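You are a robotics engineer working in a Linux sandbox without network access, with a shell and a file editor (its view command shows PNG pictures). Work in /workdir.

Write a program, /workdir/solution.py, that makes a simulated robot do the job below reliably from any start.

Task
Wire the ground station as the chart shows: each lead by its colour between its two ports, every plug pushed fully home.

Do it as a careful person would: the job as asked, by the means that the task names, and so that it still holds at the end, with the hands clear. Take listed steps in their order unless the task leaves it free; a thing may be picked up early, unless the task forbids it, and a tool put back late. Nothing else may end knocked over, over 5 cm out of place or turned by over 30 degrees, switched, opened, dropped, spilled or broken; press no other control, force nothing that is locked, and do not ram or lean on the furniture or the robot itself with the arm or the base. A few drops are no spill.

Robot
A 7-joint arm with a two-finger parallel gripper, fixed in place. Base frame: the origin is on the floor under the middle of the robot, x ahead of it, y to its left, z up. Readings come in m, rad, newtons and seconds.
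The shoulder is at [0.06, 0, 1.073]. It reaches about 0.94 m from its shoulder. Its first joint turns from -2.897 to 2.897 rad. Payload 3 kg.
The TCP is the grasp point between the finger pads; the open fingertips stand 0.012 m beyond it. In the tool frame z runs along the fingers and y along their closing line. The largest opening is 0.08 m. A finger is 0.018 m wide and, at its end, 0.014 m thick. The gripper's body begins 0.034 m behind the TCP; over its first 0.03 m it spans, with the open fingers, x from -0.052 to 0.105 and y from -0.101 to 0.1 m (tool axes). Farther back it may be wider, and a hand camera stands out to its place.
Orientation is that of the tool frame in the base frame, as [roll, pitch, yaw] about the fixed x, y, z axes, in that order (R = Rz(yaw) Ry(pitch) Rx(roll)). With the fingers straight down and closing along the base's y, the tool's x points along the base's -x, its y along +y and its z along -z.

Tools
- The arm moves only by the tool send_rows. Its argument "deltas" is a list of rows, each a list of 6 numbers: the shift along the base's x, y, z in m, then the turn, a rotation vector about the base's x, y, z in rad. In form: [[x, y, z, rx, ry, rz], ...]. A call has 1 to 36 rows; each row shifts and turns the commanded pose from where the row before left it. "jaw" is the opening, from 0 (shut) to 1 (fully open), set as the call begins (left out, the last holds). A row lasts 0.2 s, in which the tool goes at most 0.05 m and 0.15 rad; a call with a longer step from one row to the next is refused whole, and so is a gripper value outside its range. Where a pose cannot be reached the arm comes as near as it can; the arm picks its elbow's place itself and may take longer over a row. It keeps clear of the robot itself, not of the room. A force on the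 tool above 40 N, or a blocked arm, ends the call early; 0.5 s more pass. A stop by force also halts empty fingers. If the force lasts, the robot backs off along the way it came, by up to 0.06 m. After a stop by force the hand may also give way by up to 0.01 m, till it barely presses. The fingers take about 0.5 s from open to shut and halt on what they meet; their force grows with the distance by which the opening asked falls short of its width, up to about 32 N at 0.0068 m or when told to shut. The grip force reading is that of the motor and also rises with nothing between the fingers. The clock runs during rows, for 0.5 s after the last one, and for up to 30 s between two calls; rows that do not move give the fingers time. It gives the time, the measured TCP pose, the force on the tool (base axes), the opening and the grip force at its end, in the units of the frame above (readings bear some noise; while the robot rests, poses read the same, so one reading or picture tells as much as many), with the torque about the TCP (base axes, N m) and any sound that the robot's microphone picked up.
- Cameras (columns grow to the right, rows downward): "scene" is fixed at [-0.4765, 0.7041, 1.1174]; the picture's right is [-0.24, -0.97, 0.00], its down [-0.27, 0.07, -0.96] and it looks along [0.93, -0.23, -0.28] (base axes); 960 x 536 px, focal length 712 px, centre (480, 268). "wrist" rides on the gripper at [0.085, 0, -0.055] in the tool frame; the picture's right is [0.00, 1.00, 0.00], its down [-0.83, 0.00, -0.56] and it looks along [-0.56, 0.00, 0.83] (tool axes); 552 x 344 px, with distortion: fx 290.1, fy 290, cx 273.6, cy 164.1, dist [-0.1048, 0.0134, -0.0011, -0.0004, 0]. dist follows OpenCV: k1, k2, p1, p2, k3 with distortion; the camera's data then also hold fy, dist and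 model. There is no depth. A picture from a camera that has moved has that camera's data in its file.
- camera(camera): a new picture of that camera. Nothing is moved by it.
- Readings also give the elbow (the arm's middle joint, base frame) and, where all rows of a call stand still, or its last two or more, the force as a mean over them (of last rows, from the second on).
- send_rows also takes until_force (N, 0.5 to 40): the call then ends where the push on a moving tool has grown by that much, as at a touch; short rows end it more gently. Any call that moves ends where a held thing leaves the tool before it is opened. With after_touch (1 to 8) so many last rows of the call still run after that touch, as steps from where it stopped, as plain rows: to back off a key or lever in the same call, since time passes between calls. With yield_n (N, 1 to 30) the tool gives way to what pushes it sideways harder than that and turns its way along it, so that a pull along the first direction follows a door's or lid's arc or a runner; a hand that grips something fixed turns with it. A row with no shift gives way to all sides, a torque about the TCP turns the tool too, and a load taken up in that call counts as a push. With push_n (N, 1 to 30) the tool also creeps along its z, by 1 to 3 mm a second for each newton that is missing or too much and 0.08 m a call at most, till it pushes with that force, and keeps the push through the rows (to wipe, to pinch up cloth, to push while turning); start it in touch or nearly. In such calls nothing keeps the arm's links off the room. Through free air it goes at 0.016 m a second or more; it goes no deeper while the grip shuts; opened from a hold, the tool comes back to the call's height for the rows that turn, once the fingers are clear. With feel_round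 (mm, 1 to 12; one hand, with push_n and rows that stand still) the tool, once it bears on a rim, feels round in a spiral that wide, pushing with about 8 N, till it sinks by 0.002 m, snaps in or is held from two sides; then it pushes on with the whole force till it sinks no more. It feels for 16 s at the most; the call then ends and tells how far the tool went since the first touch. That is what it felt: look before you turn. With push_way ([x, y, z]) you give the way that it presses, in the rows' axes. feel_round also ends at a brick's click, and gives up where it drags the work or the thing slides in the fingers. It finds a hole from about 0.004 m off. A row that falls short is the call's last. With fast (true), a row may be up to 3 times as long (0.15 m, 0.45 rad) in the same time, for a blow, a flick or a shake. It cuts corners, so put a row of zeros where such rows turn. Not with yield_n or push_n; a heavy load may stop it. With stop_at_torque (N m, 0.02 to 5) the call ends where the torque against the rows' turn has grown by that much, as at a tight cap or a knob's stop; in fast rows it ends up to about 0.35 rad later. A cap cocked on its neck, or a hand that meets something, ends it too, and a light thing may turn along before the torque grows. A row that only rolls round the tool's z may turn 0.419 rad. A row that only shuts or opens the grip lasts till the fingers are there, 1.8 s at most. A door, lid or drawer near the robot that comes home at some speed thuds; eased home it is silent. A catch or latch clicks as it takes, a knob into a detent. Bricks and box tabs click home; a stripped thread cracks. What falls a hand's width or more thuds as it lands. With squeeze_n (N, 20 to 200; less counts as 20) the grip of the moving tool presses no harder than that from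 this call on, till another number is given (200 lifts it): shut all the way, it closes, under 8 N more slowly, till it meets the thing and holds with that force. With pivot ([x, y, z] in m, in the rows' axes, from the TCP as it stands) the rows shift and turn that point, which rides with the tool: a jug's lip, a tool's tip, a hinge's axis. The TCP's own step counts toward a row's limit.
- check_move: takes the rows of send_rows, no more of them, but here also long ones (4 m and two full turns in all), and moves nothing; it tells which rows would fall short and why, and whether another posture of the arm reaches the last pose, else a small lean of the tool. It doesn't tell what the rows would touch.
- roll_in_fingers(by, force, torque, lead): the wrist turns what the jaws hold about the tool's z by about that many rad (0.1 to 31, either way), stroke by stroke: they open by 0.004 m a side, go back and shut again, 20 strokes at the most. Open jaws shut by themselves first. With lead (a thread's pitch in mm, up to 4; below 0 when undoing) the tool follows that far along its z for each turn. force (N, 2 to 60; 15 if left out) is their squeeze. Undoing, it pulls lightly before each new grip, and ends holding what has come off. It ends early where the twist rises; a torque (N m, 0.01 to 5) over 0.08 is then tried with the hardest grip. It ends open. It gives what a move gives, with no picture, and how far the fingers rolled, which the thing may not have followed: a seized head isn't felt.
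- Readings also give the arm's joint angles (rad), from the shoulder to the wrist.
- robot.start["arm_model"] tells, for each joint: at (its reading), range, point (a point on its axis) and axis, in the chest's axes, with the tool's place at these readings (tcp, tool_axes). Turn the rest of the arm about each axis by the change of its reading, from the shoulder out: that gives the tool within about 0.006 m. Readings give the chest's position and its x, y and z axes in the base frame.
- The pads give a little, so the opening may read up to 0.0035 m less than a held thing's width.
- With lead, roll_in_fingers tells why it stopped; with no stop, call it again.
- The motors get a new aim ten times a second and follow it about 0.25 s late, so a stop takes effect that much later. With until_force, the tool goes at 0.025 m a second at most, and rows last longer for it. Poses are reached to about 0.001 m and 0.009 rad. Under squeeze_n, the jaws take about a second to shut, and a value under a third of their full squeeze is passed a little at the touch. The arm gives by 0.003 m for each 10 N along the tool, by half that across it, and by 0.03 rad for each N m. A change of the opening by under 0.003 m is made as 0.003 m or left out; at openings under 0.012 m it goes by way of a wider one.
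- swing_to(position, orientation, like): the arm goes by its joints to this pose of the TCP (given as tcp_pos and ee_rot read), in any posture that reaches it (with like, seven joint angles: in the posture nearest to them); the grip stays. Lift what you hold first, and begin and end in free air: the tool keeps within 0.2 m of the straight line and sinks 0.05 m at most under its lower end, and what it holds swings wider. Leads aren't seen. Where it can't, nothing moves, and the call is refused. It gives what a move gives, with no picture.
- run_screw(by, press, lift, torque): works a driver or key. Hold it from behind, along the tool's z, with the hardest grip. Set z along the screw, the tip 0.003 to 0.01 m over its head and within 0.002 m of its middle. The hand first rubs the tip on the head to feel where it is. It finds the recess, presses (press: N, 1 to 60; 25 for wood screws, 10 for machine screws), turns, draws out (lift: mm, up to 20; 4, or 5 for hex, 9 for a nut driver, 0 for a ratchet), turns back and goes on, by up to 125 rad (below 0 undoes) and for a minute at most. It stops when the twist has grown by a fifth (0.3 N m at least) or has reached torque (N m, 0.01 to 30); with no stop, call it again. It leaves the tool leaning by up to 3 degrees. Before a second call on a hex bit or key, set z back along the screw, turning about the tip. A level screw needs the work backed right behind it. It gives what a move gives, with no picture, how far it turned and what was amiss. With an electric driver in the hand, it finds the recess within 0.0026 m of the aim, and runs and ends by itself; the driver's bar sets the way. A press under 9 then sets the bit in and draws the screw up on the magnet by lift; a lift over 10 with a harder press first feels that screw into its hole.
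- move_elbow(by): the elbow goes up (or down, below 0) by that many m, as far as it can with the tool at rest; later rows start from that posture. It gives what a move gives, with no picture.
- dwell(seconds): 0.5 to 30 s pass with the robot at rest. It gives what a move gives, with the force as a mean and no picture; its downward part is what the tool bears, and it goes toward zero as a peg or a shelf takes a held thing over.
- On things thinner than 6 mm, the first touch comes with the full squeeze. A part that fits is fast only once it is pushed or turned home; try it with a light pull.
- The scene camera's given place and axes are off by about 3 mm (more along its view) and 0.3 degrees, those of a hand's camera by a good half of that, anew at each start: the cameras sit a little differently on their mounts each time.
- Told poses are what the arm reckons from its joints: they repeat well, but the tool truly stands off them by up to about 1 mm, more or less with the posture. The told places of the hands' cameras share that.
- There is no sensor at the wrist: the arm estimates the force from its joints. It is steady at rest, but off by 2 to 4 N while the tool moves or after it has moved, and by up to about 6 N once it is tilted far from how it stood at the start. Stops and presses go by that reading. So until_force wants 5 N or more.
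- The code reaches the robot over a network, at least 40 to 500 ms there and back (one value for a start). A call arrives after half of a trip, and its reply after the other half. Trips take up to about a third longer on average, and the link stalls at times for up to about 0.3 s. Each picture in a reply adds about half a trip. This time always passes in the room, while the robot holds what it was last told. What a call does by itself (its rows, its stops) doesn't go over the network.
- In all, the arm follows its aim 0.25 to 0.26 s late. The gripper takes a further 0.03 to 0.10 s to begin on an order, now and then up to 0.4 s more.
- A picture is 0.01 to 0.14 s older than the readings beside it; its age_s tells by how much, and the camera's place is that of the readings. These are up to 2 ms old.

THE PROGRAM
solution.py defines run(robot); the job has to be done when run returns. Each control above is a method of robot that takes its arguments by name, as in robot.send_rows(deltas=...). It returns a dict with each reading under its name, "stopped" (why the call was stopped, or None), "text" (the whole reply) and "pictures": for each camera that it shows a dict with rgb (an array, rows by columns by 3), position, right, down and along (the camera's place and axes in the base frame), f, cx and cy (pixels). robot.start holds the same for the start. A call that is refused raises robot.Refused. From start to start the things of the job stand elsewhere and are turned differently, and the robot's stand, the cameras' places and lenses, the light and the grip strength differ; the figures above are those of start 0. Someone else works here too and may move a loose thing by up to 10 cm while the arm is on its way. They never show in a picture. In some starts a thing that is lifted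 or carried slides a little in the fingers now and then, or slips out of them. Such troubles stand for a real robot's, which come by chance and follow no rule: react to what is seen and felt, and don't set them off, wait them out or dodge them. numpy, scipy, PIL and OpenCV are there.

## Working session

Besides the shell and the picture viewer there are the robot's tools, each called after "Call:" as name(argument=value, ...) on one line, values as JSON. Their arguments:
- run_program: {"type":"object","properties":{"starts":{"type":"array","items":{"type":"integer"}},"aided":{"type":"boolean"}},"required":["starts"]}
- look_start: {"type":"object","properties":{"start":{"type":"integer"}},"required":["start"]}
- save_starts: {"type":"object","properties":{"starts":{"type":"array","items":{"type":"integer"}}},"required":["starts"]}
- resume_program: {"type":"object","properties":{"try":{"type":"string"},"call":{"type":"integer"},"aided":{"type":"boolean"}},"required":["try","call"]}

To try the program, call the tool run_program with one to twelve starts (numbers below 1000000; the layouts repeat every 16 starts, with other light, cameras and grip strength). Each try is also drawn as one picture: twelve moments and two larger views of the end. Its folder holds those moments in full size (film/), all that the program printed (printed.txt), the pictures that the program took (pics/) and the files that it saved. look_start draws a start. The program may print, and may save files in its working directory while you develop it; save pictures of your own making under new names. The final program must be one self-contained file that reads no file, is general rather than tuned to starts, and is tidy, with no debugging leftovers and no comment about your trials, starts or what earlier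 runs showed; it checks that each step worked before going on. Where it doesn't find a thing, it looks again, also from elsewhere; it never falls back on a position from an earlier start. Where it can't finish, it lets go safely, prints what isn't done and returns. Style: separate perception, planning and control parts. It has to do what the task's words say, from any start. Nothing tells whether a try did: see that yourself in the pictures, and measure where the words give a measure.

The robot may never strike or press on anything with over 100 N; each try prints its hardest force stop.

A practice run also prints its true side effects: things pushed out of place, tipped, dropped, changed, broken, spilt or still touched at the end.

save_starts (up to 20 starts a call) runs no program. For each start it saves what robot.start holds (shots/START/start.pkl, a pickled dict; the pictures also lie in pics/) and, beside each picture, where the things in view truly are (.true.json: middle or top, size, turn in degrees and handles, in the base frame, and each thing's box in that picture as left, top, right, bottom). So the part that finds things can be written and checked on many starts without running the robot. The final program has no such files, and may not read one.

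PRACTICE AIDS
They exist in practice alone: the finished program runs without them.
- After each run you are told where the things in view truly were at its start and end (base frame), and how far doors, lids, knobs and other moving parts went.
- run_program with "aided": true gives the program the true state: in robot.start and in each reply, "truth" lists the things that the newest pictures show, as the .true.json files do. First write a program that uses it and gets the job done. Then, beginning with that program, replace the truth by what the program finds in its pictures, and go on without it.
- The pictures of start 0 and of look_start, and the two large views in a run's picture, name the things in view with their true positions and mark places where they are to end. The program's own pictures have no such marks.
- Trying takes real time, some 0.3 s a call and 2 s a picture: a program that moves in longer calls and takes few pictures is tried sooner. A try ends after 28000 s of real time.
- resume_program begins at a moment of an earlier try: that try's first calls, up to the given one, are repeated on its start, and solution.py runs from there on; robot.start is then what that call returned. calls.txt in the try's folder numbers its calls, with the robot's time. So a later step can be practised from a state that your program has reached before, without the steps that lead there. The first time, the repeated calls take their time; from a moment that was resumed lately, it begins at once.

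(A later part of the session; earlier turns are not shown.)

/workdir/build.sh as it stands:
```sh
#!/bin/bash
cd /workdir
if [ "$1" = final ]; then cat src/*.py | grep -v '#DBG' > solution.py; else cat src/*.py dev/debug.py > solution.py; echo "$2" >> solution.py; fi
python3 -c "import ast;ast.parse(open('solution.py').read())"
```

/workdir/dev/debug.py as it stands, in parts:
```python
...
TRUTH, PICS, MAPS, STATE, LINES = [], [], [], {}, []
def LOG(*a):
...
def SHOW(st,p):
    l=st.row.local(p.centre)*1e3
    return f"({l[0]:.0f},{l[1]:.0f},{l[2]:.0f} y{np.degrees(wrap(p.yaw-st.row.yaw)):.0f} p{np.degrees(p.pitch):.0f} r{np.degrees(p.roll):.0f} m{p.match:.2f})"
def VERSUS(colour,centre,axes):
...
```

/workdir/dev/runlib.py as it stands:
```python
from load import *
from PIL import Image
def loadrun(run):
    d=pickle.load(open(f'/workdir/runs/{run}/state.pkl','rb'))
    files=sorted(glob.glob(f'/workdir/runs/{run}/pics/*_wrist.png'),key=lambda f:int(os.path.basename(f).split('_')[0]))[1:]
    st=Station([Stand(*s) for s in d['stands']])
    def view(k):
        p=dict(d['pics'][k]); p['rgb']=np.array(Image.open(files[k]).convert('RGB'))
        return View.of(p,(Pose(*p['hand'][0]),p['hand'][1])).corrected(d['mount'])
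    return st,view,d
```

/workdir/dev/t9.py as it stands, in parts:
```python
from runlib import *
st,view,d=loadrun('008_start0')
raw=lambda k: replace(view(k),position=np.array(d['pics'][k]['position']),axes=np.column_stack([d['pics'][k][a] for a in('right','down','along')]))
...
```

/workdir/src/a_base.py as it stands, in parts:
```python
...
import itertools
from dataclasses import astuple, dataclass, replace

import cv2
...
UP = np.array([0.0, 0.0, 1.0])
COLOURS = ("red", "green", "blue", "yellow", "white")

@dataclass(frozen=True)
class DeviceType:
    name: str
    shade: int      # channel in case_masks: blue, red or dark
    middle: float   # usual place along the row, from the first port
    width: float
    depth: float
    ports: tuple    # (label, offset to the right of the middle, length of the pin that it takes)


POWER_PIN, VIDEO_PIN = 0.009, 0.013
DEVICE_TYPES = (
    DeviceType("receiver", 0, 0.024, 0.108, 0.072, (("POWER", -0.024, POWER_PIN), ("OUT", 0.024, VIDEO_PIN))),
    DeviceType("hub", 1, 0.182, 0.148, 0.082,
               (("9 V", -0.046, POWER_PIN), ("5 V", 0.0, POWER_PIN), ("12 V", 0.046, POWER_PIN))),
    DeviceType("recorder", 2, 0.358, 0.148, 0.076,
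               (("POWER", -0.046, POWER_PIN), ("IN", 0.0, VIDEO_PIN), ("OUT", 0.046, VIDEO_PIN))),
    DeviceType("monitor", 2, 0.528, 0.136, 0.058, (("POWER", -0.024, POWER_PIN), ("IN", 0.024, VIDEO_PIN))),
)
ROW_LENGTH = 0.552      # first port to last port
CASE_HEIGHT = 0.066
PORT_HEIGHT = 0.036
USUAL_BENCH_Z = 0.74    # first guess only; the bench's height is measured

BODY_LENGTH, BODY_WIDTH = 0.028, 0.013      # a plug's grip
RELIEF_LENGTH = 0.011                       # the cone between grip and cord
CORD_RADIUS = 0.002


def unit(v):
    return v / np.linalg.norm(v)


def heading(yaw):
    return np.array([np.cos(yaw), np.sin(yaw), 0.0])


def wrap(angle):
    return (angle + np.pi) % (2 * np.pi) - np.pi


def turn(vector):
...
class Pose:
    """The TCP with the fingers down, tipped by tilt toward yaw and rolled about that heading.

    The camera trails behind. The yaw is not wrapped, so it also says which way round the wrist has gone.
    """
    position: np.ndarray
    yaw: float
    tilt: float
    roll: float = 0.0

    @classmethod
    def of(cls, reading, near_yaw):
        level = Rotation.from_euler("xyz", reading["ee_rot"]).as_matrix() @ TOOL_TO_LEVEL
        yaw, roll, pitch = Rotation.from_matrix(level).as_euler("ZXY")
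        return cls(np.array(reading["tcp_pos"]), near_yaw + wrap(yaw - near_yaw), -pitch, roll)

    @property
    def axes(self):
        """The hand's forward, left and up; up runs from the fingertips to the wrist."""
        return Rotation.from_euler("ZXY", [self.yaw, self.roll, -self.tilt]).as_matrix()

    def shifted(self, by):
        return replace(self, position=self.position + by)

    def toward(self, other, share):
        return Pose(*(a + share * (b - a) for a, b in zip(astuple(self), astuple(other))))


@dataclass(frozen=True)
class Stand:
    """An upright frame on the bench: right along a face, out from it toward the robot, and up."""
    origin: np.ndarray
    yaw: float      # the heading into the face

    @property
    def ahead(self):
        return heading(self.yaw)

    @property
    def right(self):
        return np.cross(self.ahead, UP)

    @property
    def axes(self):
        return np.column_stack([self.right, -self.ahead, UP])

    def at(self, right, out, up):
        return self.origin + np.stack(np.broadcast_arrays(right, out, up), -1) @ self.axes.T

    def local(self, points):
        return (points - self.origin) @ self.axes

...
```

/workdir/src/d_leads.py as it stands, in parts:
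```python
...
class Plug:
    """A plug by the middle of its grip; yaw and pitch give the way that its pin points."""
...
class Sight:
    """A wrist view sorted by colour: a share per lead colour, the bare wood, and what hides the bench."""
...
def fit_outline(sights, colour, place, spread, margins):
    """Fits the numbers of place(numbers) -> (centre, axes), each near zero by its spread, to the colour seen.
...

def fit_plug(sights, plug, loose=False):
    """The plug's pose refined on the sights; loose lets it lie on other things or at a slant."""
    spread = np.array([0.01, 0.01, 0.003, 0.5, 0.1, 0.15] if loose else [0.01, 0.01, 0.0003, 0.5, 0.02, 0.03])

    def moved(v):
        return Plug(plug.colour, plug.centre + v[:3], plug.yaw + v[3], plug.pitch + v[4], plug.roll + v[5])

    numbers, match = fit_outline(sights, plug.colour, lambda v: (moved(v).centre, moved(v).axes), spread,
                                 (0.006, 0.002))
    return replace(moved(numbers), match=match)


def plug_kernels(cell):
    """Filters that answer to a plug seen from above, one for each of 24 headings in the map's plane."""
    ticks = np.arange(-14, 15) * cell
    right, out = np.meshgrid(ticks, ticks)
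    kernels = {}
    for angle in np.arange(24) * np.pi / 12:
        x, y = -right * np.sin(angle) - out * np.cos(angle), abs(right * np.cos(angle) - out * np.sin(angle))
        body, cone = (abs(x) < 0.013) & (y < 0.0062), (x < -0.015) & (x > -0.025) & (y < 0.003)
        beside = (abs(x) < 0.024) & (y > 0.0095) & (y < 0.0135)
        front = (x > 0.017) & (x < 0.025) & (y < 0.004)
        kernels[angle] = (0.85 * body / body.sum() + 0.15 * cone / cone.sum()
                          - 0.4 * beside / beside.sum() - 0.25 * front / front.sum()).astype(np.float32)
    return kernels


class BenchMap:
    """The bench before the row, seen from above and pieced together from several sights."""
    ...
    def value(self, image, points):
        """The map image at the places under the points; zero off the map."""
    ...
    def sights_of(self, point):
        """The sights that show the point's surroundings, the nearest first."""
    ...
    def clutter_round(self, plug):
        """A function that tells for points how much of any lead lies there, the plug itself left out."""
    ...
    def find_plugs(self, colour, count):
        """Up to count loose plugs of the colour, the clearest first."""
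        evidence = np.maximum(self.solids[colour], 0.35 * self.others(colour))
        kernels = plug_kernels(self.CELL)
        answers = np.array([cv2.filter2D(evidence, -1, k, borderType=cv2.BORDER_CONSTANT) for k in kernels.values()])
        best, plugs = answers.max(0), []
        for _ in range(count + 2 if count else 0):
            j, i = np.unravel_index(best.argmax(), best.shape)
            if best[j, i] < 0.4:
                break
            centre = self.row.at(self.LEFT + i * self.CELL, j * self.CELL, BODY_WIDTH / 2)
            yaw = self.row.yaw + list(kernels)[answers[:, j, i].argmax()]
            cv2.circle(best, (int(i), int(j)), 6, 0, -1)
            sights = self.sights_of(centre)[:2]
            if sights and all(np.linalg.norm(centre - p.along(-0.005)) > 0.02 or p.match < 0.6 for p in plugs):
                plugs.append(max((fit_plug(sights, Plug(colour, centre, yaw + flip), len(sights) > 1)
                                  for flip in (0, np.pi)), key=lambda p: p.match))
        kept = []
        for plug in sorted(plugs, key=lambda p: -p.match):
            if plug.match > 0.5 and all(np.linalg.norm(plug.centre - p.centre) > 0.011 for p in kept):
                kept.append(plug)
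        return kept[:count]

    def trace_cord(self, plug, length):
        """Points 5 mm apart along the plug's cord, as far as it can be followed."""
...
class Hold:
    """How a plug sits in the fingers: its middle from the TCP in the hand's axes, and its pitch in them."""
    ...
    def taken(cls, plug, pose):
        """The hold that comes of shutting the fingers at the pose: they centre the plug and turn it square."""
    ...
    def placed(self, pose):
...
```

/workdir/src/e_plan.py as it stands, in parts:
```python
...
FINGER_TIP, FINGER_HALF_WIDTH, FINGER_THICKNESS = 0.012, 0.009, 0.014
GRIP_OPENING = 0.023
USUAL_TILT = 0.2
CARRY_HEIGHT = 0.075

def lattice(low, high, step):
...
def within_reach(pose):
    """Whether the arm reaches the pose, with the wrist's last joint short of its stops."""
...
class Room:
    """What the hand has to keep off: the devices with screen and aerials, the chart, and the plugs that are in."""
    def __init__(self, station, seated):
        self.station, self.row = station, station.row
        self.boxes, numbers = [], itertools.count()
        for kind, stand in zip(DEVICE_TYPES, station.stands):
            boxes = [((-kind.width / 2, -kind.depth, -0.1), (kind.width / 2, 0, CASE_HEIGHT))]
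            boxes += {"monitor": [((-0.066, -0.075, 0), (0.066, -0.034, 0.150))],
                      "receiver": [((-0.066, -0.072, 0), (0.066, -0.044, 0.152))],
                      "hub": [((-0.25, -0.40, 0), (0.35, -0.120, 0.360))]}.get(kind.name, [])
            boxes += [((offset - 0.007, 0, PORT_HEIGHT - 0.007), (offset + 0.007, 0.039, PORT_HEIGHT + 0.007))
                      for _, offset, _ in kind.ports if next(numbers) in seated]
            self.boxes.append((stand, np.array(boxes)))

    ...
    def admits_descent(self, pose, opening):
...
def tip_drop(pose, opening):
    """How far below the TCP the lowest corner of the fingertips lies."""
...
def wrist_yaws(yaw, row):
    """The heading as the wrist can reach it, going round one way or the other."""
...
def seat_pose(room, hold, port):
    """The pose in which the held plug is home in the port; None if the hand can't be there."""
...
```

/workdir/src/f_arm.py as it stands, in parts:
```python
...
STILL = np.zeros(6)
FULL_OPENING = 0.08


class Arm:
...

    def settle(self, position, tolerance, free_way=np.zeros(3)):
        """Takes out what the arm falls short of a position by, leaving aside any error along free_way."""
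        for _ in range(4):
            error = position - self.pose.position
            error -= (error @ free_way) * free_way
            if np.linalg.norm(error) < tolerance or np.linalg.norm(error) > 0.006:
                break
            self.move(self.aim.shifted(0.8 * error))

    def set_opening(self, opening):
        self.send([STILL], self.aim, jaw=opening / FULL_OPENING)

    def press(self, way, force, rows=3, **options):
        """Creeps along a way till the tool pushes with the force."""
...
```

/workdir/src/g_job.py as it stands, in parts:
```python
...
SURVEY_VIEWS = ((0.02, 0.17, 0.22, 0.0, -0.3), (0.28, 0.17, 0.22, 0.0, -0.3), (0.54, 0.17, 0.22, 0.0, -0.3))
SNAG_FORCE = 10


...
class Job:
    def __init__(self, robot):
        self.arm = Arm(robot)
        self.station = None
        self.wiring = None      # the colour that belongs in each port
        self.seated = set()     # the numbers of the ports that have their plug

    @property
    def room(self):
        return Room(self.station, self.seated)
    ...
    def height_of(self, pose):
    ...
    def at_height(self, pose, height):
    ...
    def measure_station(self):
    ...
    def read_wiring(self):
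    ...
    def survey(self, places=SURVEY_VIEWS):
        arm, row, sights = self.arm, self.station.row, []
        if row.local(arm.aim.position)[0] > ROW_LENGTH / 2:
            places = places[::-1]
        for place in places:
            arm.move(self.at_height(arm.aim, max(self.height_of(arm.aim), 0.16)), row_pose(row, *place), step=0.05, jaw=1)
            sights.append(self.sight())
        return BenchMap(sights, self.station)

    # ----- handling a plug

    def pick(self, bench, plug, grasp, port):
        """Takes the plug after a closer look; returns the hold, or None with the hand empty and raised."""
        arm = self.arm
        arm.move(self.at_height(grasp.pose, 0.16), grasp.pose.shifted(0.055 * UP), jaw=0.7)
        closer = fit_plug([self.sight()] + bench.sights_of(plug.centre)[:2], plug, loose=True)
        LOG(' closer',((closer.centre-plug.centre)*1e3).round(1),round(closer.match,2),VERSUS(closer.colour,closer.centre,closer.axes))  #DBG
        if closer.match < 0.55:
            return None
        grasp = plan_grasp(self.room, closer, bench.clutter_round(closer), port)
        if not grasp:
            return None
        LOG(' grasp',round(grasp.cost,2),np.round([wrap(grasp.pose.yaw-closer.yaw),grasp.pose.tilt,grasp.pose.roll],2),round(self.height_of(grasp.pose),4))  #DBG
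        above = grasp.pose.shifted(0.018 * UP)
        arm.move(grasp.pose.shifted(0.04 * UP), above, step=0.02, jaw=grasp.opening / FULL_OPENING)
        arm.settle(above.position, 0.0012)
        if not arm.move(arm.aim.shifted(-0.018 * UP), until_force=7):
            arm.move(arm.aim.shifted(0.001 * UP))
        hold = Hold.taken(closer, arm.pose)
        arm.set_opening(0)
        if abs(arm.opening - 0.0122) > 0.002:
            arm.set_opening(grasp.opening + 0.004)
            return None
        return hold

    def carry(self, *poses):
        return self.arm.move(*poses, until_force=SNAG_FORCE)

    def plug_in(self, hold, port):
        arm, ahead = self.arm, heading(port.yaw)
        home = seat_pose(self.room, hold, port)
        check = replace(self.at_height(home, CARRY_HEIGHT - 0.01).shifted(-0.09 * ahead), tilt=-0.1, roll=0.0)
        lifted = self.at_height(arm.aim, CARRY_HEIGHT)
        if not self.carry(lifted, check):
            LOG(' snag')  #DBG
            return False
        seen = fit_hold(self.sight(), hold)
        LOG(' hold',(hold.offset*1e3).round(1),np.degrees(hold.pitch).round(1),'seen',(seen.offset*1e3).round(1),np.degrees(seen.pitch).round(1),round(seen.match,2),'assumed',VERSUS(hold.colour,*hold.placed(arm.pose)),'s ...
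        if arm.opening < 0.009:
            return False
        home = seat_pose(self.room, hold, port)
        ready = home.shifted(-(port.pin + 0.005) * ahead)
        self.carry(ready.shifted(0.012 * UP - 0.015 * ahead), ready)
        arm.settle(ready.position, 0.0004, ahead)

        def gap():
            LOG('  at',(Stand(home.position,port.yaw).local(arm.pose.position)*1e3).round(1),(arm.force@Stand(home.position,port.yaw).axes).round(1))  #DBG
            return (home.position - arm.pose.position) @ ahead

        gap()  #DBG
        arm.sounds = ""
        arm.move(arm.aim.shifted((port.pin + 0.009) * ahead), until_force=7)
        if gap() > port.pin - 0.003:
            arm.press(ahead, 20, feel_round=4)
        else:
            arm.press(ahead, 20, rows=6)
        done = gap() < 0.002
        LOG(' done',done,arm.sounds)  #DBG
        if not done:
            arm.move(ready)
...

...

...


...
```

```bash
cd /workdir; python3 - <<'EOF'
p='src/a_base.py'; s=open(p).read()
s=s.replace("from dataclasses import astuple, dataclass, replace","from dataclasses import astuple, dataclass, replace\nfrom functools import cached_property")
s=s.replace('''    @property
    def axes(self):
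        """The hand's forward''','''    @cached_property
    def axes(self):
        """The hand's forward''')
s=s.replace('''    @property
    def axes(self):
        return np.column_stack([self.right''','''    @cached_property
    def axes(self):
        return np.column_stack([self.right''')
s=s.replace("CORD_RADIUS = 0.002","CORD_RADIUS, CORD_LENGTH = 0.002, 0.42")
s=s.replace('''    def toward(self, other, share):''','''    def angle_to(self, other):
        return abs(other.yaw - self.yaw) + np.hypot(other.tilt - self.tilt, other.roll - self.roll)

    def toward(self, other, share):''')
open(p,'w').write(s)

p='src/b_station.py'; s=open(p).read()
s=s.replace('''    @property
    def ports(self):''','''    @cached_property
    def ports(self):''').replace('''    @property
    def row(self):''','''    @cached_property
    def row(self):''')
open(p,'w').write(s)

p='src/d_leads.py'; s=open(p).read()
s=s.replace('''    @property
    def axes(self):''','''    @cached_property
    def axes(self):''')
a=s.index('def fit_plug('); b=s.index('def plug_kernels')
s=s[:a]+'''def fit_plug(sights, plug, spread=(0.01, 0.01, 0.0002, 0.5, 0.001, 0.001)):
    """The plug's place, yaw, pitch and roll refined on the sights; by default it only slides and turns."""
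    def moved(v):
        return Plug(plug.colour, plug.centre + v[:3], plug.yaw + v[3], plug.pitch + v[4], plug.roll + v[5])

    numbers, match = fit_outline(sights, plug.colour, lambda v: (moved(v).centre, moved(v).axes), np.array(spread),
                                 (0.006, 0.002))
    return replace(moved(numbers), match=match)


def fit_lying_plug(sights, plug, bench_z):
    """The plug flat on the bench, unless the sights together show that it lies on something."""
    flat = fit_plug(sights, Plug(plug.colour, np.append(plug.centre[:2], bench_z + BODY_WIDTH / 2), plug.yaw))
    if flat.match > 0.82 or len(sights) < 2:
        return flat
    raised = fit_plug(sights, plug, (0.01, 0.01, 0.003, 0.5, 0.04, 0.04))
    return raised if raised.match > flat.match + 0.06 and raised.centre[2] > flat.centre[2] else flat


'''+s[b:]
s=s.replace('''                plugs.append(max((fit_plug(sights, Plug(colour, centre, yaw + flip), len(sights) > 1)
                                  for flip in (0, np.pi)), key=lambda p: p.match))''','''                plugs.append(max((fit_lying_plug(sights, Plug(colour, centre, yaw + flip), self.row.origin[2])
                                  for flip in (0, np.pi)), key=lambda p: p.match))''')
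open(p,'w').write(s)

p='src/e_plan.py'; s=open(p).read()
s=s.replace("CARRY_HEIGHT = 0.075","CARRY_HEIGHT, CARRY_LANE = 0.06, 0.11    # a held plug travels this high and at least this far from the row\nEASY_SPAN = 0.32            # plugs this far apart still leave their cord slack")
s=s.replace("        self.station, self.row = station, station.row\n","        self.station, self.row, self.seated = station, station.row, seated\n")
a=s.index('@dataclass(frozen=True)\nclass Grasp')
s=s[:a]+'''@dataclass(frozen=True)
class Grasp:
    pose: Pose
    opening: float
    cost: float
    on_cord: bool = False


def finger_tracks(pose, inner, opening, z):
    """Points at height z that the fingertips come down on or sweep over as they shut to inner."""
    side = lattice((-0.011, inner, 0), (0.011, opening / 2 + FINGER_THICKNESS, 0), 0.002)
    flat = replace(pose, tilt=0.0, roll=0.0)
    tips = pose.position - FINGER_TIP * pose.axes[:, 2]
    return np.append(tips[:2], z) + np.vstack([side, side * (1, -1, 1)]) @ flat.axes.T


def lowered_to(pose, opening, floor):
    """The pose with the fingertips just at the floor's height, still astride the line that it was on."""
    rise = floor + tip_drop(pose, opening) - pose.position[2]
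    return pose.shifted(rise * (UP + np.tan(pose.roll) * np.cross(heading(pose.yaw), UP)))


def misses_near(misses, point):
    return sum(np.linalg.norm(point[:2] - miss[:2]) < 0.012 for miss in misses)


def plan_grasp(room, plug, clutter, port=None, limit=np.inf):
    """The best grasp on a plug's grip: one that can go on into the port or, without a port, any that moves it."""
    bench_z, options = room.station.bench_z, []
    along = np.arange(-0.03, 0.026, 0.002)
    covered = clutter(np.array([plug.along(x) + 0.006 * UP for x in along]))
    tilts = (USUAL_TILT, 0.15, 0.28, 0.36) if port else (USUAL_TILT, 0.32, 0.05, -0.15, -0.35)
    for flip, skew, tilt, roll, back, rise in itertools.product(
            (0,) if port else (0, np.pi), (0, 0.15, -0.15, 0.3, -0.3), tilts, (0, 0.12, -0.12),
            (0.002, 0.0, 0.005, 0.008) if port else (0.002, 0.008, -0.004, -0.009), (0.0015, 0.005)):
        cost = (3 * abs(skew) + 2 * abs(tilt - USUAL_TILT) + 5 * abs(roll) + 60 * abs(back - 0.002)
                + 100 * (rise - 0.0015) + 0.3 * flip + covered @ np.where(abs(along + back) < 0.0105, 1.5, 0.25))
        options.append((cost, flip, skew, tilt, roll, back, rise))
    best = None
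    for cost, flip, skew, tilt, roll, back, rise in sorted(options):
        if cost >= limit:
            break
        opening = GRIP_OPENING + 0.02 * abs(skew)
        for yaw in wrist_yaws(plug.yaw + flip + skew, room.row):
            pose = Pose(plug.along(-back), yaw, tilt + np.clip(plug.pitch * np.cos(flip), -0.4, 0.15), roll)
            pose = lowered_to(pose, opening, max(bench_z + rise, plug.centre[2] - BODY_WIDTH / 2))
            if not within_reach(pose):
                continue
            in_way = clutter(finger_tracks(pose, 0.008, opening, bench_z + 0.004)).mean()
            total = cost + in_way * (15 if rise > 0.004 else 40)
            if (total < limit and room.admits_descent(pose, opening)
                    and (not port or seat_pose(room, Hold.taken(plug, pose), port))):
                best, limit = Grasp(pose, opening, total), total
    return best


def plan_pinch(room, bench, plug, misses):
    """The best grasp on the cord behind a plug, to draw the plug out of a place where it can't be taken."""
    cord, clutter, best = bench.trace_cord(plug, 0.16), bench.clutter_round(plug), None
    for k, flip, tilt in itertools.product(range(2, len(cord) - 2), (0, np.pi), (0.0, 0.2, -0.2)):
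        way = cord[k - 2] - cord[k + 2]
        for yaw in wrist_yaws(np.arctan2(way[1], way[0]) + flip, room.row):
            pose = lowered_to(Pose(cord[k], yaw, tilt), PINCH_OPENING, room.station.bench_z + 0.0003)
            cost = (0.5 + 0.1 * abs(k - 3) + 0.3 * flip + abs(tilt) + 2 * misses_near(misses, cord[k])
                    + 40 * clutter(finger_tracks(pose, 0.005, PINCH_OPENING, cord[k, 2])).mean())
            if (not best or cost < best.cost) and room.admits_descent(pose, PINCH_OPENING):
                best = Grasp(pose, PINCH_OPENING, cost, on_cord=True)
    return best


def plan_rest(room, bench, plug, pose, mate):
    """Where to lay down a plug that was taken at the pose: on bare bench, facing the row, not far from its mate."""
    row, foot = room.row, np.append(plug.centre[:2], room.station.bench_z)
    bare = cv2.blur(np.maximum(bench.wood, 0.7 * bench.shares[plug.colour]), (31, 35))
    spots = row.at(*lattice((0, 0.09, 0), (ROW_LENGTH, 0.21, 0), 0.01).T)
    costs = 25 * (1 - bench.value(bare, spots)) + 5 * np.linalg.norm(spots - foot, axis=1)
    if mate:
        costs += 40 * np.maximum(np.linalg.norm(spots - mate.centre, axis=1) - EASY_SPAN + 0.04, 0)
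    for spot, off in itertools.product(spots[costs.argsort()[:60]], (0, 0.5, -0.5, 1, -1)):
        for yaw in wrist_yaws(pose.yaw + row.yaw + off - plug.yaw, row):
            rest = replace(pose, position=spot + turn((yaw - pose.yaw) * UP) @ (pose.position - foot), yaw=yaw)
            if room.admits_descent(rest, GRIP_OPENING):
                return rest
    return pose


def cord_course(first, second):
    """The course that the cord between two plugs is likely to take, seen from above."""
    start, end = (plug.along(-BODY_LENGTH / 2 - RELIEF_LENGTH)[:2] for plug in (first, second))
    t = np.linspace(0, 1, 60)[:, None]
    for bow in np.arange(0.02, 0.3, 0.02):
        course = ((1 - t) ** 2 * (1 + 2 * t) * start + t ** 2 * (3 - 2 * t) * end
                  - 3 * bow * t * (1 - t) * ((1 - t) * heading(first.yaw)[:2] + t * heading(second.yaw)[:2]))
        if np.linalg.norm(np.diff(course, axis=0), axis=1).sum() > CORD_LENGTH:
            break
    return course


def route_cost(row, plug, mate, port, other_port):
    """What speaks against taking this plug of a lead to this port: a long way, a dragged mate, a twist in the cord."""
    cost = np.linalg.norm(plug.centre - port.centre)
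    if not mate:
        return cost + 2
    here, there, mate_here, mate_there = row.local(
        np.array([plug.centre, port.centre, mate.centre, other_port.centre]))[:, 0]
    crossings = int((here < mate_here) != (there < mate_here)) + int((there < mate_here) != (there < mate_there))
    return (cost + 2 * crossings * abs(there - mate_there)
            + 20 * max(np.linalg.norm(mate.centre - port.centre) - EASY_SPAN, 0))


def covering_cost(placed, mate, loose):
    """How much a plug put in place, and its cord, will be in the way of the other leads' loose plugs."""
    course = np.vstack([placed.centre[:2], cord_course(placed, mate or placed)])
    gaps = np.array([np.linalg.norm(course - p.centre[:2], axis=1).min() for p in loose if p.colour != placed.colour])
    return 1.5 * np.exp(-(gaps / 0.035) ** 2).sum()


@dataclass(frozen=True)
class Step:
    """Take the plug and put it in the port of this number or, with no port, only in a better place."""
    plug: Plug
    mate: Plug
    grasp: Grasp
    port: int = None


def choose_step(room, bench, wiring, loose, misses, refusals):
    """The most promising next step, given where grasps have missed and which ports have refused a plug."""
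    ports, choices = room.station.ports, []
    for plug in loose:
        pair = [n for n, colour in enumerate(wiring) if colour == plug.colour]
        mates = ([Plug.seated(plug.colour, ports[n]) for n in pair if n in room.seated]
                 + [p for p in loose if p.colour == plug.colour and p is not plug])
        mate, clutter = next(iter(mates), None), bench.clutter_round(plug)
        doubt = 2 * misses_near(misses, plug.centre) + 4 * max(0.75 - plug.match, 0)
        direct, helping = [], None
        for number, other in (pair, pair[::-1]):
            if number in room.seated:
                continue
            cost = (route_cost(room.row, plug, mate, ports[number], ports[other]) + refusals.count(number) + doubt
                    + covering_cost(Plug.seated(plug.colour, ports[number]), mate, loose))
            direct.append((cost, number))
        for cost, number in sorted(direct):
            grasp = plan_grasp(room, plug, clutter, ports[number], GRASP_LIMIT - doubt)
            if grasp:
                choices.append((cost + grasp.cost, Step(plug, mate, grasp, number)))
                continue
            if not helping:
                by_grip = plan_grasp(room, plug, clutter, limit=GRASP_LIMIT - doubt)
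                helping = min(filter(None, (by_grip, plan_pinch(room, bench, plug, misses))),
                              key=lambda g: g.cost, default=None)
            if helping:
                choices.append((cost + GRASP_LIMIT + helping.cost, Step(plug, mate, helping)))
    LOG(' choices',[(s.plug.colour,int(1e3*room.row.local(s.plug.centre)[0]),s.port,round(float(c),1),round(float(s.grasp.cost),1)) for c,s in sorted(choices,key=lambda c:c[0])[:6]])  #DBG
    return min(choices, key=lambda choice: choice[0])[1] if choices else None
'''
s=s.replace("GRIP_OPENING = 0.023","GRIP_OPENING, PINCH_OPENING = 0.023, 0.016\nGRASP_LIMIT = 3.5           # a grasp that costs more is too likely to catch something else")
open(p,'w').write(s)

p='src/f_arm.py'; s=open(p).read()
a=s.index('    @property\n    def force'); b=s.index('    def settle')
s=s[:a]+'''    @property
    def force(self):
        return np.array(self.reading["contact_force"])

    def send(self, rows, end, **options):
        """Sends rows that lead to the pose end; says whether they all ran.

        Stops and presses shift the commanded pose, so the aim is then taken anew from the readings.
        """
        self.reading = self.robot.send_rows(deltas=[[float(v) for v in row] for row in rows], **options)
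        self.sounds += str(self.reading.get("heard") or "")
        self.aim = end
        if self.reading["stopped"] or "push_n" in options or not self.is_at(end):
            self.aim = self.pose
        LOG(' send',len(rows),{k:round(v,2) for k,v in options.items() if k!='push_way'},'t',self.reading['time_s'],'err',((self.pose.position-end.position)*1e3).round(1),round(self.pose.angle_to(end),3),'F',self.force.round(1),'w',self.opening,self.reading.get('heard') or '',(self.reading['stopped'] or '')[:150])  #DBG
        return not self.reading["stopped"]

    def is_at(self, pose):
        return np.linalg.norm(self.pose.position - pose.position) < 0.004 and self.pose.angle_to(pose) < 0.035

    def move(self, *poses, step=0.04, **options):
        """Goes through the poses in straight lines; says whether it got there without a stop."""
        path = [self.aim]
        for pose in poses:
            last = path[-1]
            count = int(np.ceil(max(np.linalg.norm(pose.position - last.position) / step, last.angle_to(pose) / 0.14, 1)))
            path += [last.toward(pose, (k + 1) / count) for k in range(count)]
        rows = [np.append(b.position - a.position, Rotation.from_matrix(b.axes @ a.axes.T).as_rotvec())
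                for a, b in zip(path, path[1:])]
        for k in range(0, len(rows), 36):
            if not self.send(rows[k:k + 36], path[min(k + 36, len(rows))], **options):
                return False
        return True

'''+s[b:]
a=s.index('    def settle'); b=s.index('    def set_opening')
s=s[:a]+'''    def settle(self, pose, tolerance, free_way=np.zeros(3)):
        """Takes out what the arm falls short of a pose by, but not along free_way; says whether it is there."""
        for _ in range(4):
            error = pose.position - self.pose.position
            error -= (error @ free_way) * free_way
            if np.linalg.norm(error) < tolerance and self.is_at(pose):
                break
            if not self.move(replace(pose, position=self.aim.position + 0.8 * error) if self.is_at(pose) else pose):
                break
        return self.is_at(pose)

    def touch_down(self, by, force=7):
        """Goes down by so much or till it bears on something; returns how far short it stayed."""
        goal = self.aim.shifted(-by * UP)
        for _ in range(3):
            before = self.force[2]
            if self.move(goal, until_force=force) or self.force[2] - before > 3:
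                break
        return self.pose.position[2] - goal.position[2]

    def relax(self):
        """Backs off by as much as the arm is sprung."""
        self.move(self.aim.shifted(GIVE * self.force))
        self.aim = self.pose

'''+s[b:]
s=s.replace("FULL_OPENING = 0.08","FULL_OPENING = 0.08\nGIVE = 0.00015      # metres per newton across the tool")
open(p,'w').write(s)

p='src/g_job.py'; s=open(p).read()
s=s.replace('''        self.seated = set()     # the numbers of the ports that have their plug
''','''        self.seated = set()     # the numbers of the ports that have their plug
        self.misses = []        # places where a grasp came to nothing
        self.refusals = []      # a port's number for each time that its plug didn't go in
''')
a=s.index('    # ----- handling a plug')
s=s[:a]+'''    # ----- handling a plug

    def look_closer(self, bench, step):
        """Goes over the step's plug and plans its grasp anew; None if the plug isn't as it seemed."""
        arm, room, pose = self.arm, self.room, step.grasp.pose
        arm.move(self.at_height(pose, 0.16), pose.shifted(0.07 * UP), jaw=0.6)
        if step.grasp.on_cord:
            return step
        sight = self.sight()
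        plug = fit_lying_plug([sight] + bench.sights_of(step.plug.centre)[:2], step.plug, self.station.bench_z)
        plug = fit_plug([sight], plug)
        LOG(' closer',SHOW(self.station,plug),((plug.centre-step.plug.centre)*1e3).round(1),VERSUS(plug.colour,plug.centre,plug.axes))  #DBG
        if plug.match < 0.55:
            return None
        port = None if step.port is None else self.station.ports[step.port]
        grasp = plan_grasp(room, plug, bench.clutter_round(plug), port, GRASP_LIMIT + 1)
        return grasp and replace(step, plug=plug, grasp=grasp)

    def take(self, grasp):
        """Shuts the fingers at the grasp; says whether they hold what they should. If not they are open again."""
        arm, above = self.arm, grasp.pose.shifted(0.018 * UP)
        LOG(' grasp',round(grasp.cost,2),'cord' if grasp.on_cord else '',np.round([grasp.pose.yaw-self.station.row.yaw,grasp.pose.tilt,grasp.pose.roll],2),round(self.height_of(grasp.pose),4))  #DBG
        if not (arm.move(grasp.pose.shifted(0.04 * UP), above, step=0.02, jaw=grasp.opening / FULL_OPENING)
                and arm.settle(above, 0.001)):
            return False
        if arm.touch_down(0.018) > 0.005:
            return False
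        arm.set_opening(0)
        if abs(arm.opening - (0.0035 if grasp.on_cord else 0.0122)) < 0.002:
            return True
        arm.set_opening(max(grasp.opening, arm.opening + 0.006))
        return False

    def carry(self, *poses):
        return self.arm.move(*poses, until_force=SNAG_FORCE)

    def way_out(self, pose):
        """Poses that lead from the pose up into the lane in which plugs are carried."""
        row = self.station.row
        outward = -max(CARRY_LANE - row.local(pose.position)[1], 0) * row.ahead
        return pose.shifted(0.012 * UP), self.at_height(pose, CARRY_HEIGHT).shifted(outward)

    def put_down(self, rest):
        """Lays what is held at the rest pose, drawing it backward at the last so that it lies straight."""
        arm = self.arm
        over = self.at_height(rest, CARRY_HEIGHT).shifted(0.02 * self.station.row.ahead)
        if not self.carry(over, rest.shifted(0.012 * UP)):
            self.carry(self.at_height(arm.aim, self.height_of(rest) + 0.012))
        arm.touch_down(0.011)
        arm.set_opening(GRIP_OPENING)

    def bring_before(self, hold, port):
        """Carries the plug to the lane before its port; returns the hold as it then is, or None."""
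        arm, ahead = self.arm, heading(port.yaw)
        home = seat_pose(self.room, hold, port)
        if not home:
            return None
        check = replace(self.at_height(home, CARRY_HEIGHT).shifted(-0.1 * ahead), tilt=-0.1, roll=0.0)
        if not self.carry(*self.way_out(arm.aim), check):
            return None
        sight = self.sight()
        LOG(' hold',(hold.offset*1e3).round(1),np.degrees(hold.pitch).round(1),VERSUS(hold.colour,*hold.placed(arm.pose))); PICS[-1].update(hold=astuple(hold),truth=list(TRUTH))  #DBG
        return hold

    def push_home(self, hold, port):
        """Puts the held plug in the port; says whether it went home. If not, the hand is back before the port."""
        arm, ahead = self.arm, heading(port.yaw)
        home = seat_pose(self.room, hold, port)
        ready = home.shifted(-(port.pin + 0.005) * ahead)
        if not (self.carry(ready.shifted(0.012 * UP - 0.02 * ahead), ready) and arm.settle(ready, 0.0004, ahead)):
            return False

        def gap():
            LOG('  at',(Stand(home.position,port.yaw).local(arm.pose.position)*1e3).round(1),(arm.force@Stand(home.position,port.yaw).axes).round(1),np.round(arm.reading.get('mean force',0),1))  #DBG
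            return (home.position - arm.pose.position) @ ahead

        gap()  #DBG
        arm.sounds = ""
        arm.move(arm.aim.shifted((port.pin + 0.006) * ahead), until_force=7)
        if gap() > port.pin - 0.003:
            arm.press(ahead, 20, feel_round=4)
        for force in (20, 30):
            if gap() < port.pin - 0.002 and "snap" not in arm.sounds:
                arm.press(ahead, force, rows=8)
        done = gap() < 0.004 and "snap" in arm.sounds
        arm.relax()
        LOG(' done',done,arm.sounds,round(gap(),4))  #DBG
        if not done:
            arm.move(ready)
        return done

    def carry_out(self, bench, planned):
        """Does one step. Whatever comes of it, the hand is empty afterward."""
        arm = self.arm
        step = self.look_closer(bench, planned)
        if not (step and self.take(step.grasp)):
            self.misses.append(planned.grasp.pose.position)
            LOG(' MISS')  #DBG
            return
        taken_at = arm.pose
        if step.port is None:
            drawn = taken_at.shifted((0.008 * UP - 0.04 * heading(step.plug.yaw)) * step.grasp.on_cord)
            self.carry(drawn, *self.way_out(drawn))
        else:
            port = self.station.ports[step.port]
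            hold = self.bring_before(Hold.taken(step.plug, taken_at), port)
            if hold and self.push_home(hold, port):
                self.seated.add(step.port)
                arm.set_opening(GRIP_OPENING)
                arm.move(arm.aim.shifted(0.04 * UP - 0.01 * heading(port.yaw)), step=0.02)
                return
            self.refusals.append(step.port)
            LOG(' REFUSED',arm.opening)  #DBG
            self.carry(*self.way_out(arm.aim)[1:])
        if arm.opening > 0.0015:
            self.put_down(plan_rest(self.room, bench, step.plug, taken_at, step.mate))

    def wire(self):
        for _ in range(MOST_STEPS):
            missing = [colour for n, colour in enumerate(self.wiring) if n not in self.seated]
            if not missing:
                break
            bench = self.survey()
            loose = [plug for colour in COLOURS for plug in bench.find_plugs(colour, missing.count(colour))]
            LOG('== map',len(MAPS),len(missing),' '.join(p.colour[0]+SHOW(self.station,p) for p in loose)); MAPS.append(bench)  #DBG
            step = choose_step(self.room, bench, self.wiring, loose, self.misses, self.refusals)
            if not step:
                break
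            self.carry_out(bench, step)
        MAPS.append(self.survey())  #DBG


def run(robot):
    job = Job(robot)
    STATE['job'] = job  #DBG
    job.measure_station()
    job.read_wiring()
    job.wire()
'''
s=s.replace("SNAG_FORCE = 10","SNAG_FORCE = 10\nMOST_STEPS = 20")
open(p,'w').write(s)
p='dev/debug.py'; s=open(p).read()
s=s.replace('''return f"({l[0]:.0f},{l[1]:.0f},{l[2]:.0f} y{np.degrees(wrap(p.yaw-st.row.yaw)):.0f} p{np.degrees(p.pitch):.0f} r{np.degrees(p.roll):.0f} m{p.match:.2f})"''','''return f"({l[0]:.0f},{l[1]:.0f} y{np.degrees(wrap(p.yaw-st.row.yaw)):.0f}"+(f" z{l[2]:.0f} p{np.degrees(p.pitch):.0f}" if l[2]>7.3 else "")+f" m{p.match*100:.0f})"''')
open(p,'w').write(s)
EOF
cat > dev/t10.py <<'EOF'
from runlib import *
import time,builtins
builtins.LOG=print
st,view,d=loadrun('008_start0')
W=['green', 'yellow', 'green', 'blue', 'red', 'blue', 'yellow', 'white', 'red', 'white']
for ks,seated in (((10,11,12),set()),((49,50,51),{5})):
    t=time.time(); bench=BenchMap([Sight(view(k),st) for k in ks],st)
    missing=[c for n,c in enumerate(W) if n not in seated]
    loose=[p for c in COLOURS for p in bench.find_plugs(c,missing.count(c))]; print(len(loose),time.time()-t)
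    room=Room(st,seated); s=choose_step(room,bench,W,loose,[],[]); print(time.time()-t)
    for p in loose:
        g=plan_grasp(room,p,bench.clutter_round(p),st.ports[W.index(p.colour)]); h=plan_pinch(room,bench,p,[])
        r=plan_rest(room,bench,p,h.pose,None)
        print(p.colour,st.row.local(p.centre).round(3),round(p.match,2),g and round(g.cost,2),h and (round(h.cost,2),st.row.local(h.pose.position).round(3)),st.row.local(r.position).round(3))
EOF
cd dev; python3 t10.py
```

```text
10 2.8792994022369385
 choices [('yellow', 346, 6, 0.6, 0.4), ('white', 151, 7, 1.2, 0.0), ('yellow', 346, 1, 1.8, 0.4), ('blue', 522, 5, 1.9, 0.0), ('red', 1, 4, 2.0, 0.0), ('green', 291, 0, 2.3, 0.0)]
3.2633464336395264
red [0.001 0.088 0.007] 0.94 0.0 (np.float32(0.5), array([-0.024,  0.126,  0.012])) [0.029 0.185 0.012]
red [-0.049  0.055  0.007] 0.93 0.6 (np.float32(0.7), array([-0.074,  0.092,  0.014])) [0.019 0.195 0.014]
green [0.234 0.092 0.007] 0.93 0.0 (np.float32(0.5), array([0.221, 0.135, 0.012])) [0.187 0.145 0.012]
green [0.291 0.108 0.007] 0.93 0.0 (np.float32(0.5), array([0.279, 0.151, 0.012])) [0.335 0.155 0.012]
blue [0.581 0.108 0.007] 0.93 0.0 (np.float32(0.5), array([0.572, 0.152, 0.012])) [0.473 0.155 0.012]
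blue [0.523 0.095 0.007] 0.91 0.0 (np.float32(0.5), array([0.513, 0.139, 0.012])) [0.473 0.145 0.012]
yellow [0.346 0.201 0.007] 0.93 0.36 (np.float32(0.5), array([0.349, 0.246, 0.012])) [0.395 0.245 0.012]
yellow [0.286 0.205 0.007] 0.88 2.56 (np.float32(0.5), array([0.288, 0.25 , 0.012])) [0.334 0.185 0.012]
white [0.094 0.058 0.007] 0.92 0.0 (np.float32(0.5), array([0.082, 0.101, 0.012])) [0.049 0.135 0.012]
white [0.151 0.074 0.007] 0.9 0.0 (np.float32(0.97), array([0.134, 0.137, 0.012])) [0.188 0.155 0.012]
9 2.1525847911834717
 choices [('yellow', 346, 6, 0.6, 0.4), ('white', 168, 7, 1.3, 0.0), ('red', 1, 4, 1.5, 0.0), ('green', 135, 2, 1.6, 0.0), ('green', 135, 0, 1.9, 0.0), ('yellow', 346, 1, 1.9, 0.4)]
2.651542901992798
red [-0.049  0.056  0.006] 0.95 0.6 (np.float32(0.7), array([-0.074,  0.093,  0.014])) [0.019 0.195 0.014]
red [0.001 0.088 0.006] 0.95 0.02 (np.float32(0.5), array([-0.024,  0.126,  0.012])) [0.029 0.185 0.012]
green [0.291 0.106 0.007] 0.95 2.23 (np.float32(1.9), array([0.219, 0.196, 0.012])) [0.348 0.225 0.012]
green [0.135 0.056 0.007] 0.93 0.0 (np.float32(0.53), array([0.133, 0.1  , 0.012])) [0.197 0.185 0.012]
blue [0.179 0.034 0.006] 0.93 1.27 (np.float32(1.0), array([0.212, 0.083, 0.014])) [0.205 0.199 0.014]
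yellow [0.347 0.201 0.007] 0.92 0.36 (np.float32(0.5), array([0.35 , 0.246, 0.012])) [0.395 0.245 0.012]
yellow [0.287 0.205 0.007] 0.88 1.26 (np.float32(0.5), array([0.29 , 0.25 , 0.012])) [0.325 0.195 0.012]
white [0.168 0.086 0.007] 0.92 0.0 (np.float32(3.2), array([0.126, 0.192, 0.012])) [0.201 0.254 0.012]
white [0.088 0.056 0.007] 0.89 0.0 (np.float32(0.5), array([0.079, 0.1  , 0.012])) [0.03  0.185 0.012]
```

```bash
cd /workdir; ./build.sh dev ""
```

```text
(no output)
```

Call:
run_program(starts=[0,1], aided=true)

```text
start 0: the program ran to its end; ended at 751 s after 380 calls; force stops 0; side effects: none; picture: runs/009_start0/film.png
truly, at the start (base frame, m): red lead middle [0.127, 0.741, 0.743]; red plug middle [0.238, 0.794, 0.746], turned -78.0 degrees; red plug middle [0.25, 0.736, 0.746], turned -78.0 degrees; white lead middle [0.247, 0.607, 0.743]; white plug middle [0.339, 0.693, 0.746], turned -61.0 degrees; white plug middle [0.368, 0.64, 0.746], turned -61.0 degrees; green lead middle [0.322, 0.484, 0.743]; green plug middle [0.412, 0.568, 0.746], turned -61.0 degrees; green plug middle [0.441, 0.516, 0.746], turned -61.0 degrees; yellow lead middle [0.313, 0.341, 0.741]; yellow plug middle [0.37, 0.452, 0.746], turned -41.0 degrees; yellow plug middle [0.415, 0.413, 0.746], turned -41.0 degrees; blue lead middle [0.53, 0.271, 0.743]; blue plug middle [0.614, 0.362, 0.746], turned -57.0 degrees; blue plug middle [0.646, 0.311, 0.746], turned -57.0 degrees
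truly, at the end (base frame, m): red lead middle [0.323, 0.572, 0.757]; red plug middle [0.25, 0.66, 0.748], turned 141.0 degrees; red plug middle [0.46, 0.618, 0.748], turned -60.0 degrees; white lead middle [0.436, 0.499, 0.757]; white plug middle [0.385, 0.579, 0.757], turned -16.0 degrees; white plug middle [0.589, 0.504, 0.776], turned -45.0 degrees; green lead middle [0.375, 0.578, 0.768]; green plug middle [0.383, 0.681, 0.751], turned -176.0 degrees; green plug middle [0.364, 0.695, 0.746], turned -155.0 degrees; yellow lead middle [0.391, 0.58, 0.757]; yellow plug middle [0.337, 0.755, 0.776], turned -44.0 degrees; yellow plug middle [0.556, 0.537, 0.776], turned -46.0 degrees; blue lead middle [0.395, 0.55, 0.764]; blue plug middle [0.522, 0.568, 0.776], turned -46.0 degrees; blue plug middle [0.429, 0.659, 0.774], turned -47.0 degrees
seated 8 t 750.5 surveys 21

start 1: the program ran to its end; ended at 526 s after 276 calls; force stops 0; side effects: none; picture: runs/009_start1/film.png
truly, at the start (base frame, m): red lead middle [0.153, 0.617, 0.743]; red plug middle [0.259, 0.681, 0.746], turned -73.0 degrees; red plug middle [0.276, 0.623, 0.746], turned -73.0 degrees; white lead middle [0.25, 0.504, 0.743]; white plug middle [0.359, 0.568, 0.746], turned -73.0 degrees; white plug middle [0.376, 0.511, 0.746], turned -73.0 degrees; green lead middle [0.358, 0.406, 0.743]; green plug middle [0.435, 0.503, 0.746], turned -52.0 degrees; green plug middle [0.471, 0.455, 0.746], turned -52.0 degrees; yellow lead middle [0.438, 0.269, 0.744]; yellow plug middle [0.466, 0.39, 0.746], turned -31.0 degrees; yellow plug middle [0.519, 0.366, 0.746], turned -29.0 degrees; blue lead middle [0.47, 0.233, 0.744]; blue plug middle [0.584, 0.285, 0.746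], turned -78.0 degrees; blue plug middle [0.589, 0.23, 0.746], turned -74.0 degrees
truly, at the end (base frame, m): red lead middle [0.507, 0.421, 0.766]; red plug middle [0.657, 0.362, 0.776], turned -49.0 degrees; red plug middle [0.463, 0.556, 0.776], turned -43.0 degrees; white lead middle [0.548, 0.379, 0.77]; white plug middle [0.693, 0.329, 0.776], turned -47.0 degrees; white plug middle [0.589, 0.433, 0.776], turned -45.0 degrees; green lead middle [0.337, 0.483, 0.75]; green plug middle [0.398, 0.621, 0.776], turned -44.0 degrees; green plug middle [0.47, 0.457, 0.746], turned -69.0 degrees; yellow lead middle [0.417, 0.511, 0.773]; yellow plug middle [0.338, 0.685, 0.776], turned -43.0 degrees; yellow plug middle [0.556, 0.466, 0.776], turned -45.0 degrees; blue lead middle [0.436, 0.438, 0.762]; blue plug middle [0.521, 0.496, 0.777], turned 166.0 degrees; blue plug middle [0.453, 0.369, 0.752], turned -178.0 degrees; wiring chart middle [0.637, 0.741, 0.963], turned -46.0 degrees
seated 9 t 525.4 surveys 14
```

```bash
cd /workdir; cat > dev/brief.sh <<'EOF'
#!/bin/bash
# one line per step
python3 - "$@" <<'PY'
import sys,re
for run in sys.argv[1:]:
    print('#',run); cur=''
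    for l in open(f'/workdir/runs/{run}/log.txt'):
        l=l.strip()
        if l.startswith('=='): print(cur); cur='m'+l.split()[2]+f' {l.count("(")}/{l.split()[3]}'; hand=False
        elif l.startswith('choices'):
            m=re.search(r"\('(\w+)', (-?\d+), (\w+), ([\d.]+), ([\d.]+)\)",l); cur+=' '+(f'{m[1]}@{m[2]}>{m[3]} c{m[4]}/{m[5]}' if m else 'none')
        elif l.startswith('grasp') and 'cord' in l: cur+=' CORD'
        elif l.startswith('hold'):
            m=re.search(r'err (r\S+ o\S+ u\S+) yaw(\S+) pitch(\S+) true tilt(\d+)',l)
            if m: cur+=f' [{m[1]} dp{abs(float(m[3]))-(90-int(m[4])):.0f}]'
        elif l.startswith('seen'): cur+=' '+l
        elif l.startswith('send'):
            if 'feel_round' in l: cur+=' feel'
            elif 'push_n' in l: cur+=' p'+re.search(r"'push_n': (\d+)",l)[1]
            if 'snap' in l: cur+='*'
            if 'thud' in l: cur+=' THUD'
            if 'stopped' in l and 'push_n' not in l and "'until_force': 7" not in l: cur+=' STOP('+l.split('stopped')[1][10:40]+')'
        elif l.startswith('done'): cur+=' '+('OK' if 'True' in l else 'FAIL')+' g'+str(round(float(l.split()[-1])*1e3,1))
        elif l.startswith(('MISS','REFUSED','NOTE','Trace','insp')): cur+=' '+l
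    print(cur)
PY
EOF
chmod +x dev/brief.sh; dev/brief.sh 009_start0 009_start1
```

```text
# 009_start0

m0 10/10 yellow@346>6 c0.6/0.3 [r0.5 o1.3 u0.4 dp0] feel* OK g0.0
m1 9/9 blue@522>5 c1.2/0.0 [r0.2 o1.2 u1.0 dp-0] feel* OK g-0.6
m2 8/8 white@151>7 c1.3/0.0 [r0.6 o0.0 u0.8 dp-0] p20* OK g-1.1
m3 7/7 red@0>4 c2.0/0.0 [r0.6 o1.0 u0.9 dp-0] feel* OK g-0.2
m4 6/6 green@291>0 c0.9/0.0 [r0.6 o0.7 u0.8 dp0] feel* OK g0.2
m5 5/5 yellow@263>1 c1.0/0.4 [r-0.4 o0.6 u1.3 dp0] feel* OK g-0.3
m6 4/4 blue@579>3 c1.2/0.0 [r-0.0 o-1.0 u0.3 dp0] feel* OK g-1.4
m7 3/3 white@85>9 c3.6/2.8 STOP(: the force on the tool change) REFUSED 0.0116
m8 3/3 green@268>2 c1.5/0.7 MISS
m9 3/3 green@266>2 c0.6/0.0 [r0.1 o0.9 u0.3 dp-1] feel p20* OK g-0.5
m10 2/2 red@79>8 c1.1/0.1 STOP( the force on the tool changed) REFUSED 0.0122
m11 2/2 red@16>8 c2.1/0.0 MISS
m12 2/2 red@15>8 c4.1/0.0 MISS
m13 2/2 red@15>None c10.1/0.5 CORD
m14 2/2 red@-5>8 c2.3/0.2 STOP( the force on the tool changed) REFUSED 0.0122
m15 2/2 red@40>8 c3.4/0.2 STOP( the force on the tool changed) REFUSED 0.0122
m16 2/2 red@3>8 c4.2/0.0 STOP(: the force on the tool change) REFUSED 0.0119
m17 2/2 red@51>8 c5.7/0.1 MISS
m18 2/2 red@52>8 c7.7/0.1 MISS
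m19 2/2 white@207>None c10.4/5.2 CORD MISS
# 009_start1

m0 10/10 yellow@402>6 c0.3/0.0 [r0.5 o1.6 u0.7 dp2] feel* OK g-0.8
m1 9/9 white@198>7 c0.9/0.1 [r-0.7 o0.9 u0.6 dp0] p20* OK g-0.5
m2 8/8 red@48>4 c1.9/0.0 [r-0.2 o1.5 u0.2 dp0] feel* OK g-0.3
m3 7/7 blue@548>3 c2.0/0.2 [r0.1 o-0.2 u0.9 dp0] feel* OK g-0.9
m4 6/6 white@150>9 c1.8/0.4 [r0.5 o0.7 u0.9 dp0] feel* OK g-1.0
m5 5/5 red@209>8 c2.5/0.1 [r-0.5 o0.6 u0.4 dp1] feel* OK g-0.6
m6 4/4 blue@537>5 c3.6/0.5 [r0.1 o-0.7 u0.3 dp1] feel* OK g-1.7
m7 3/3 green@245>0 c3.9/2.7 STOP( the force on the tool changed) REFUSED 0.0119
m8 3/3 green@304>2 c3.1/2.1 MISS
m9 2/3 yellow@278>1 c3.3/2.5 STOP(: the force on the tool change) REFUSED 0.0119 STOP( the force on the tool changed)
m10 2/3 green@194>2 c2.1/0.0 [r-0.2 o1.3 u0.8 dp0] feel p20* OK g0.2
m11 1/2 yellow@224>1 c4.6/3.3 [r-0.6 o-0.6 u0.4 dp-1] p20* OK g-1.9
m12 0/1 none
```

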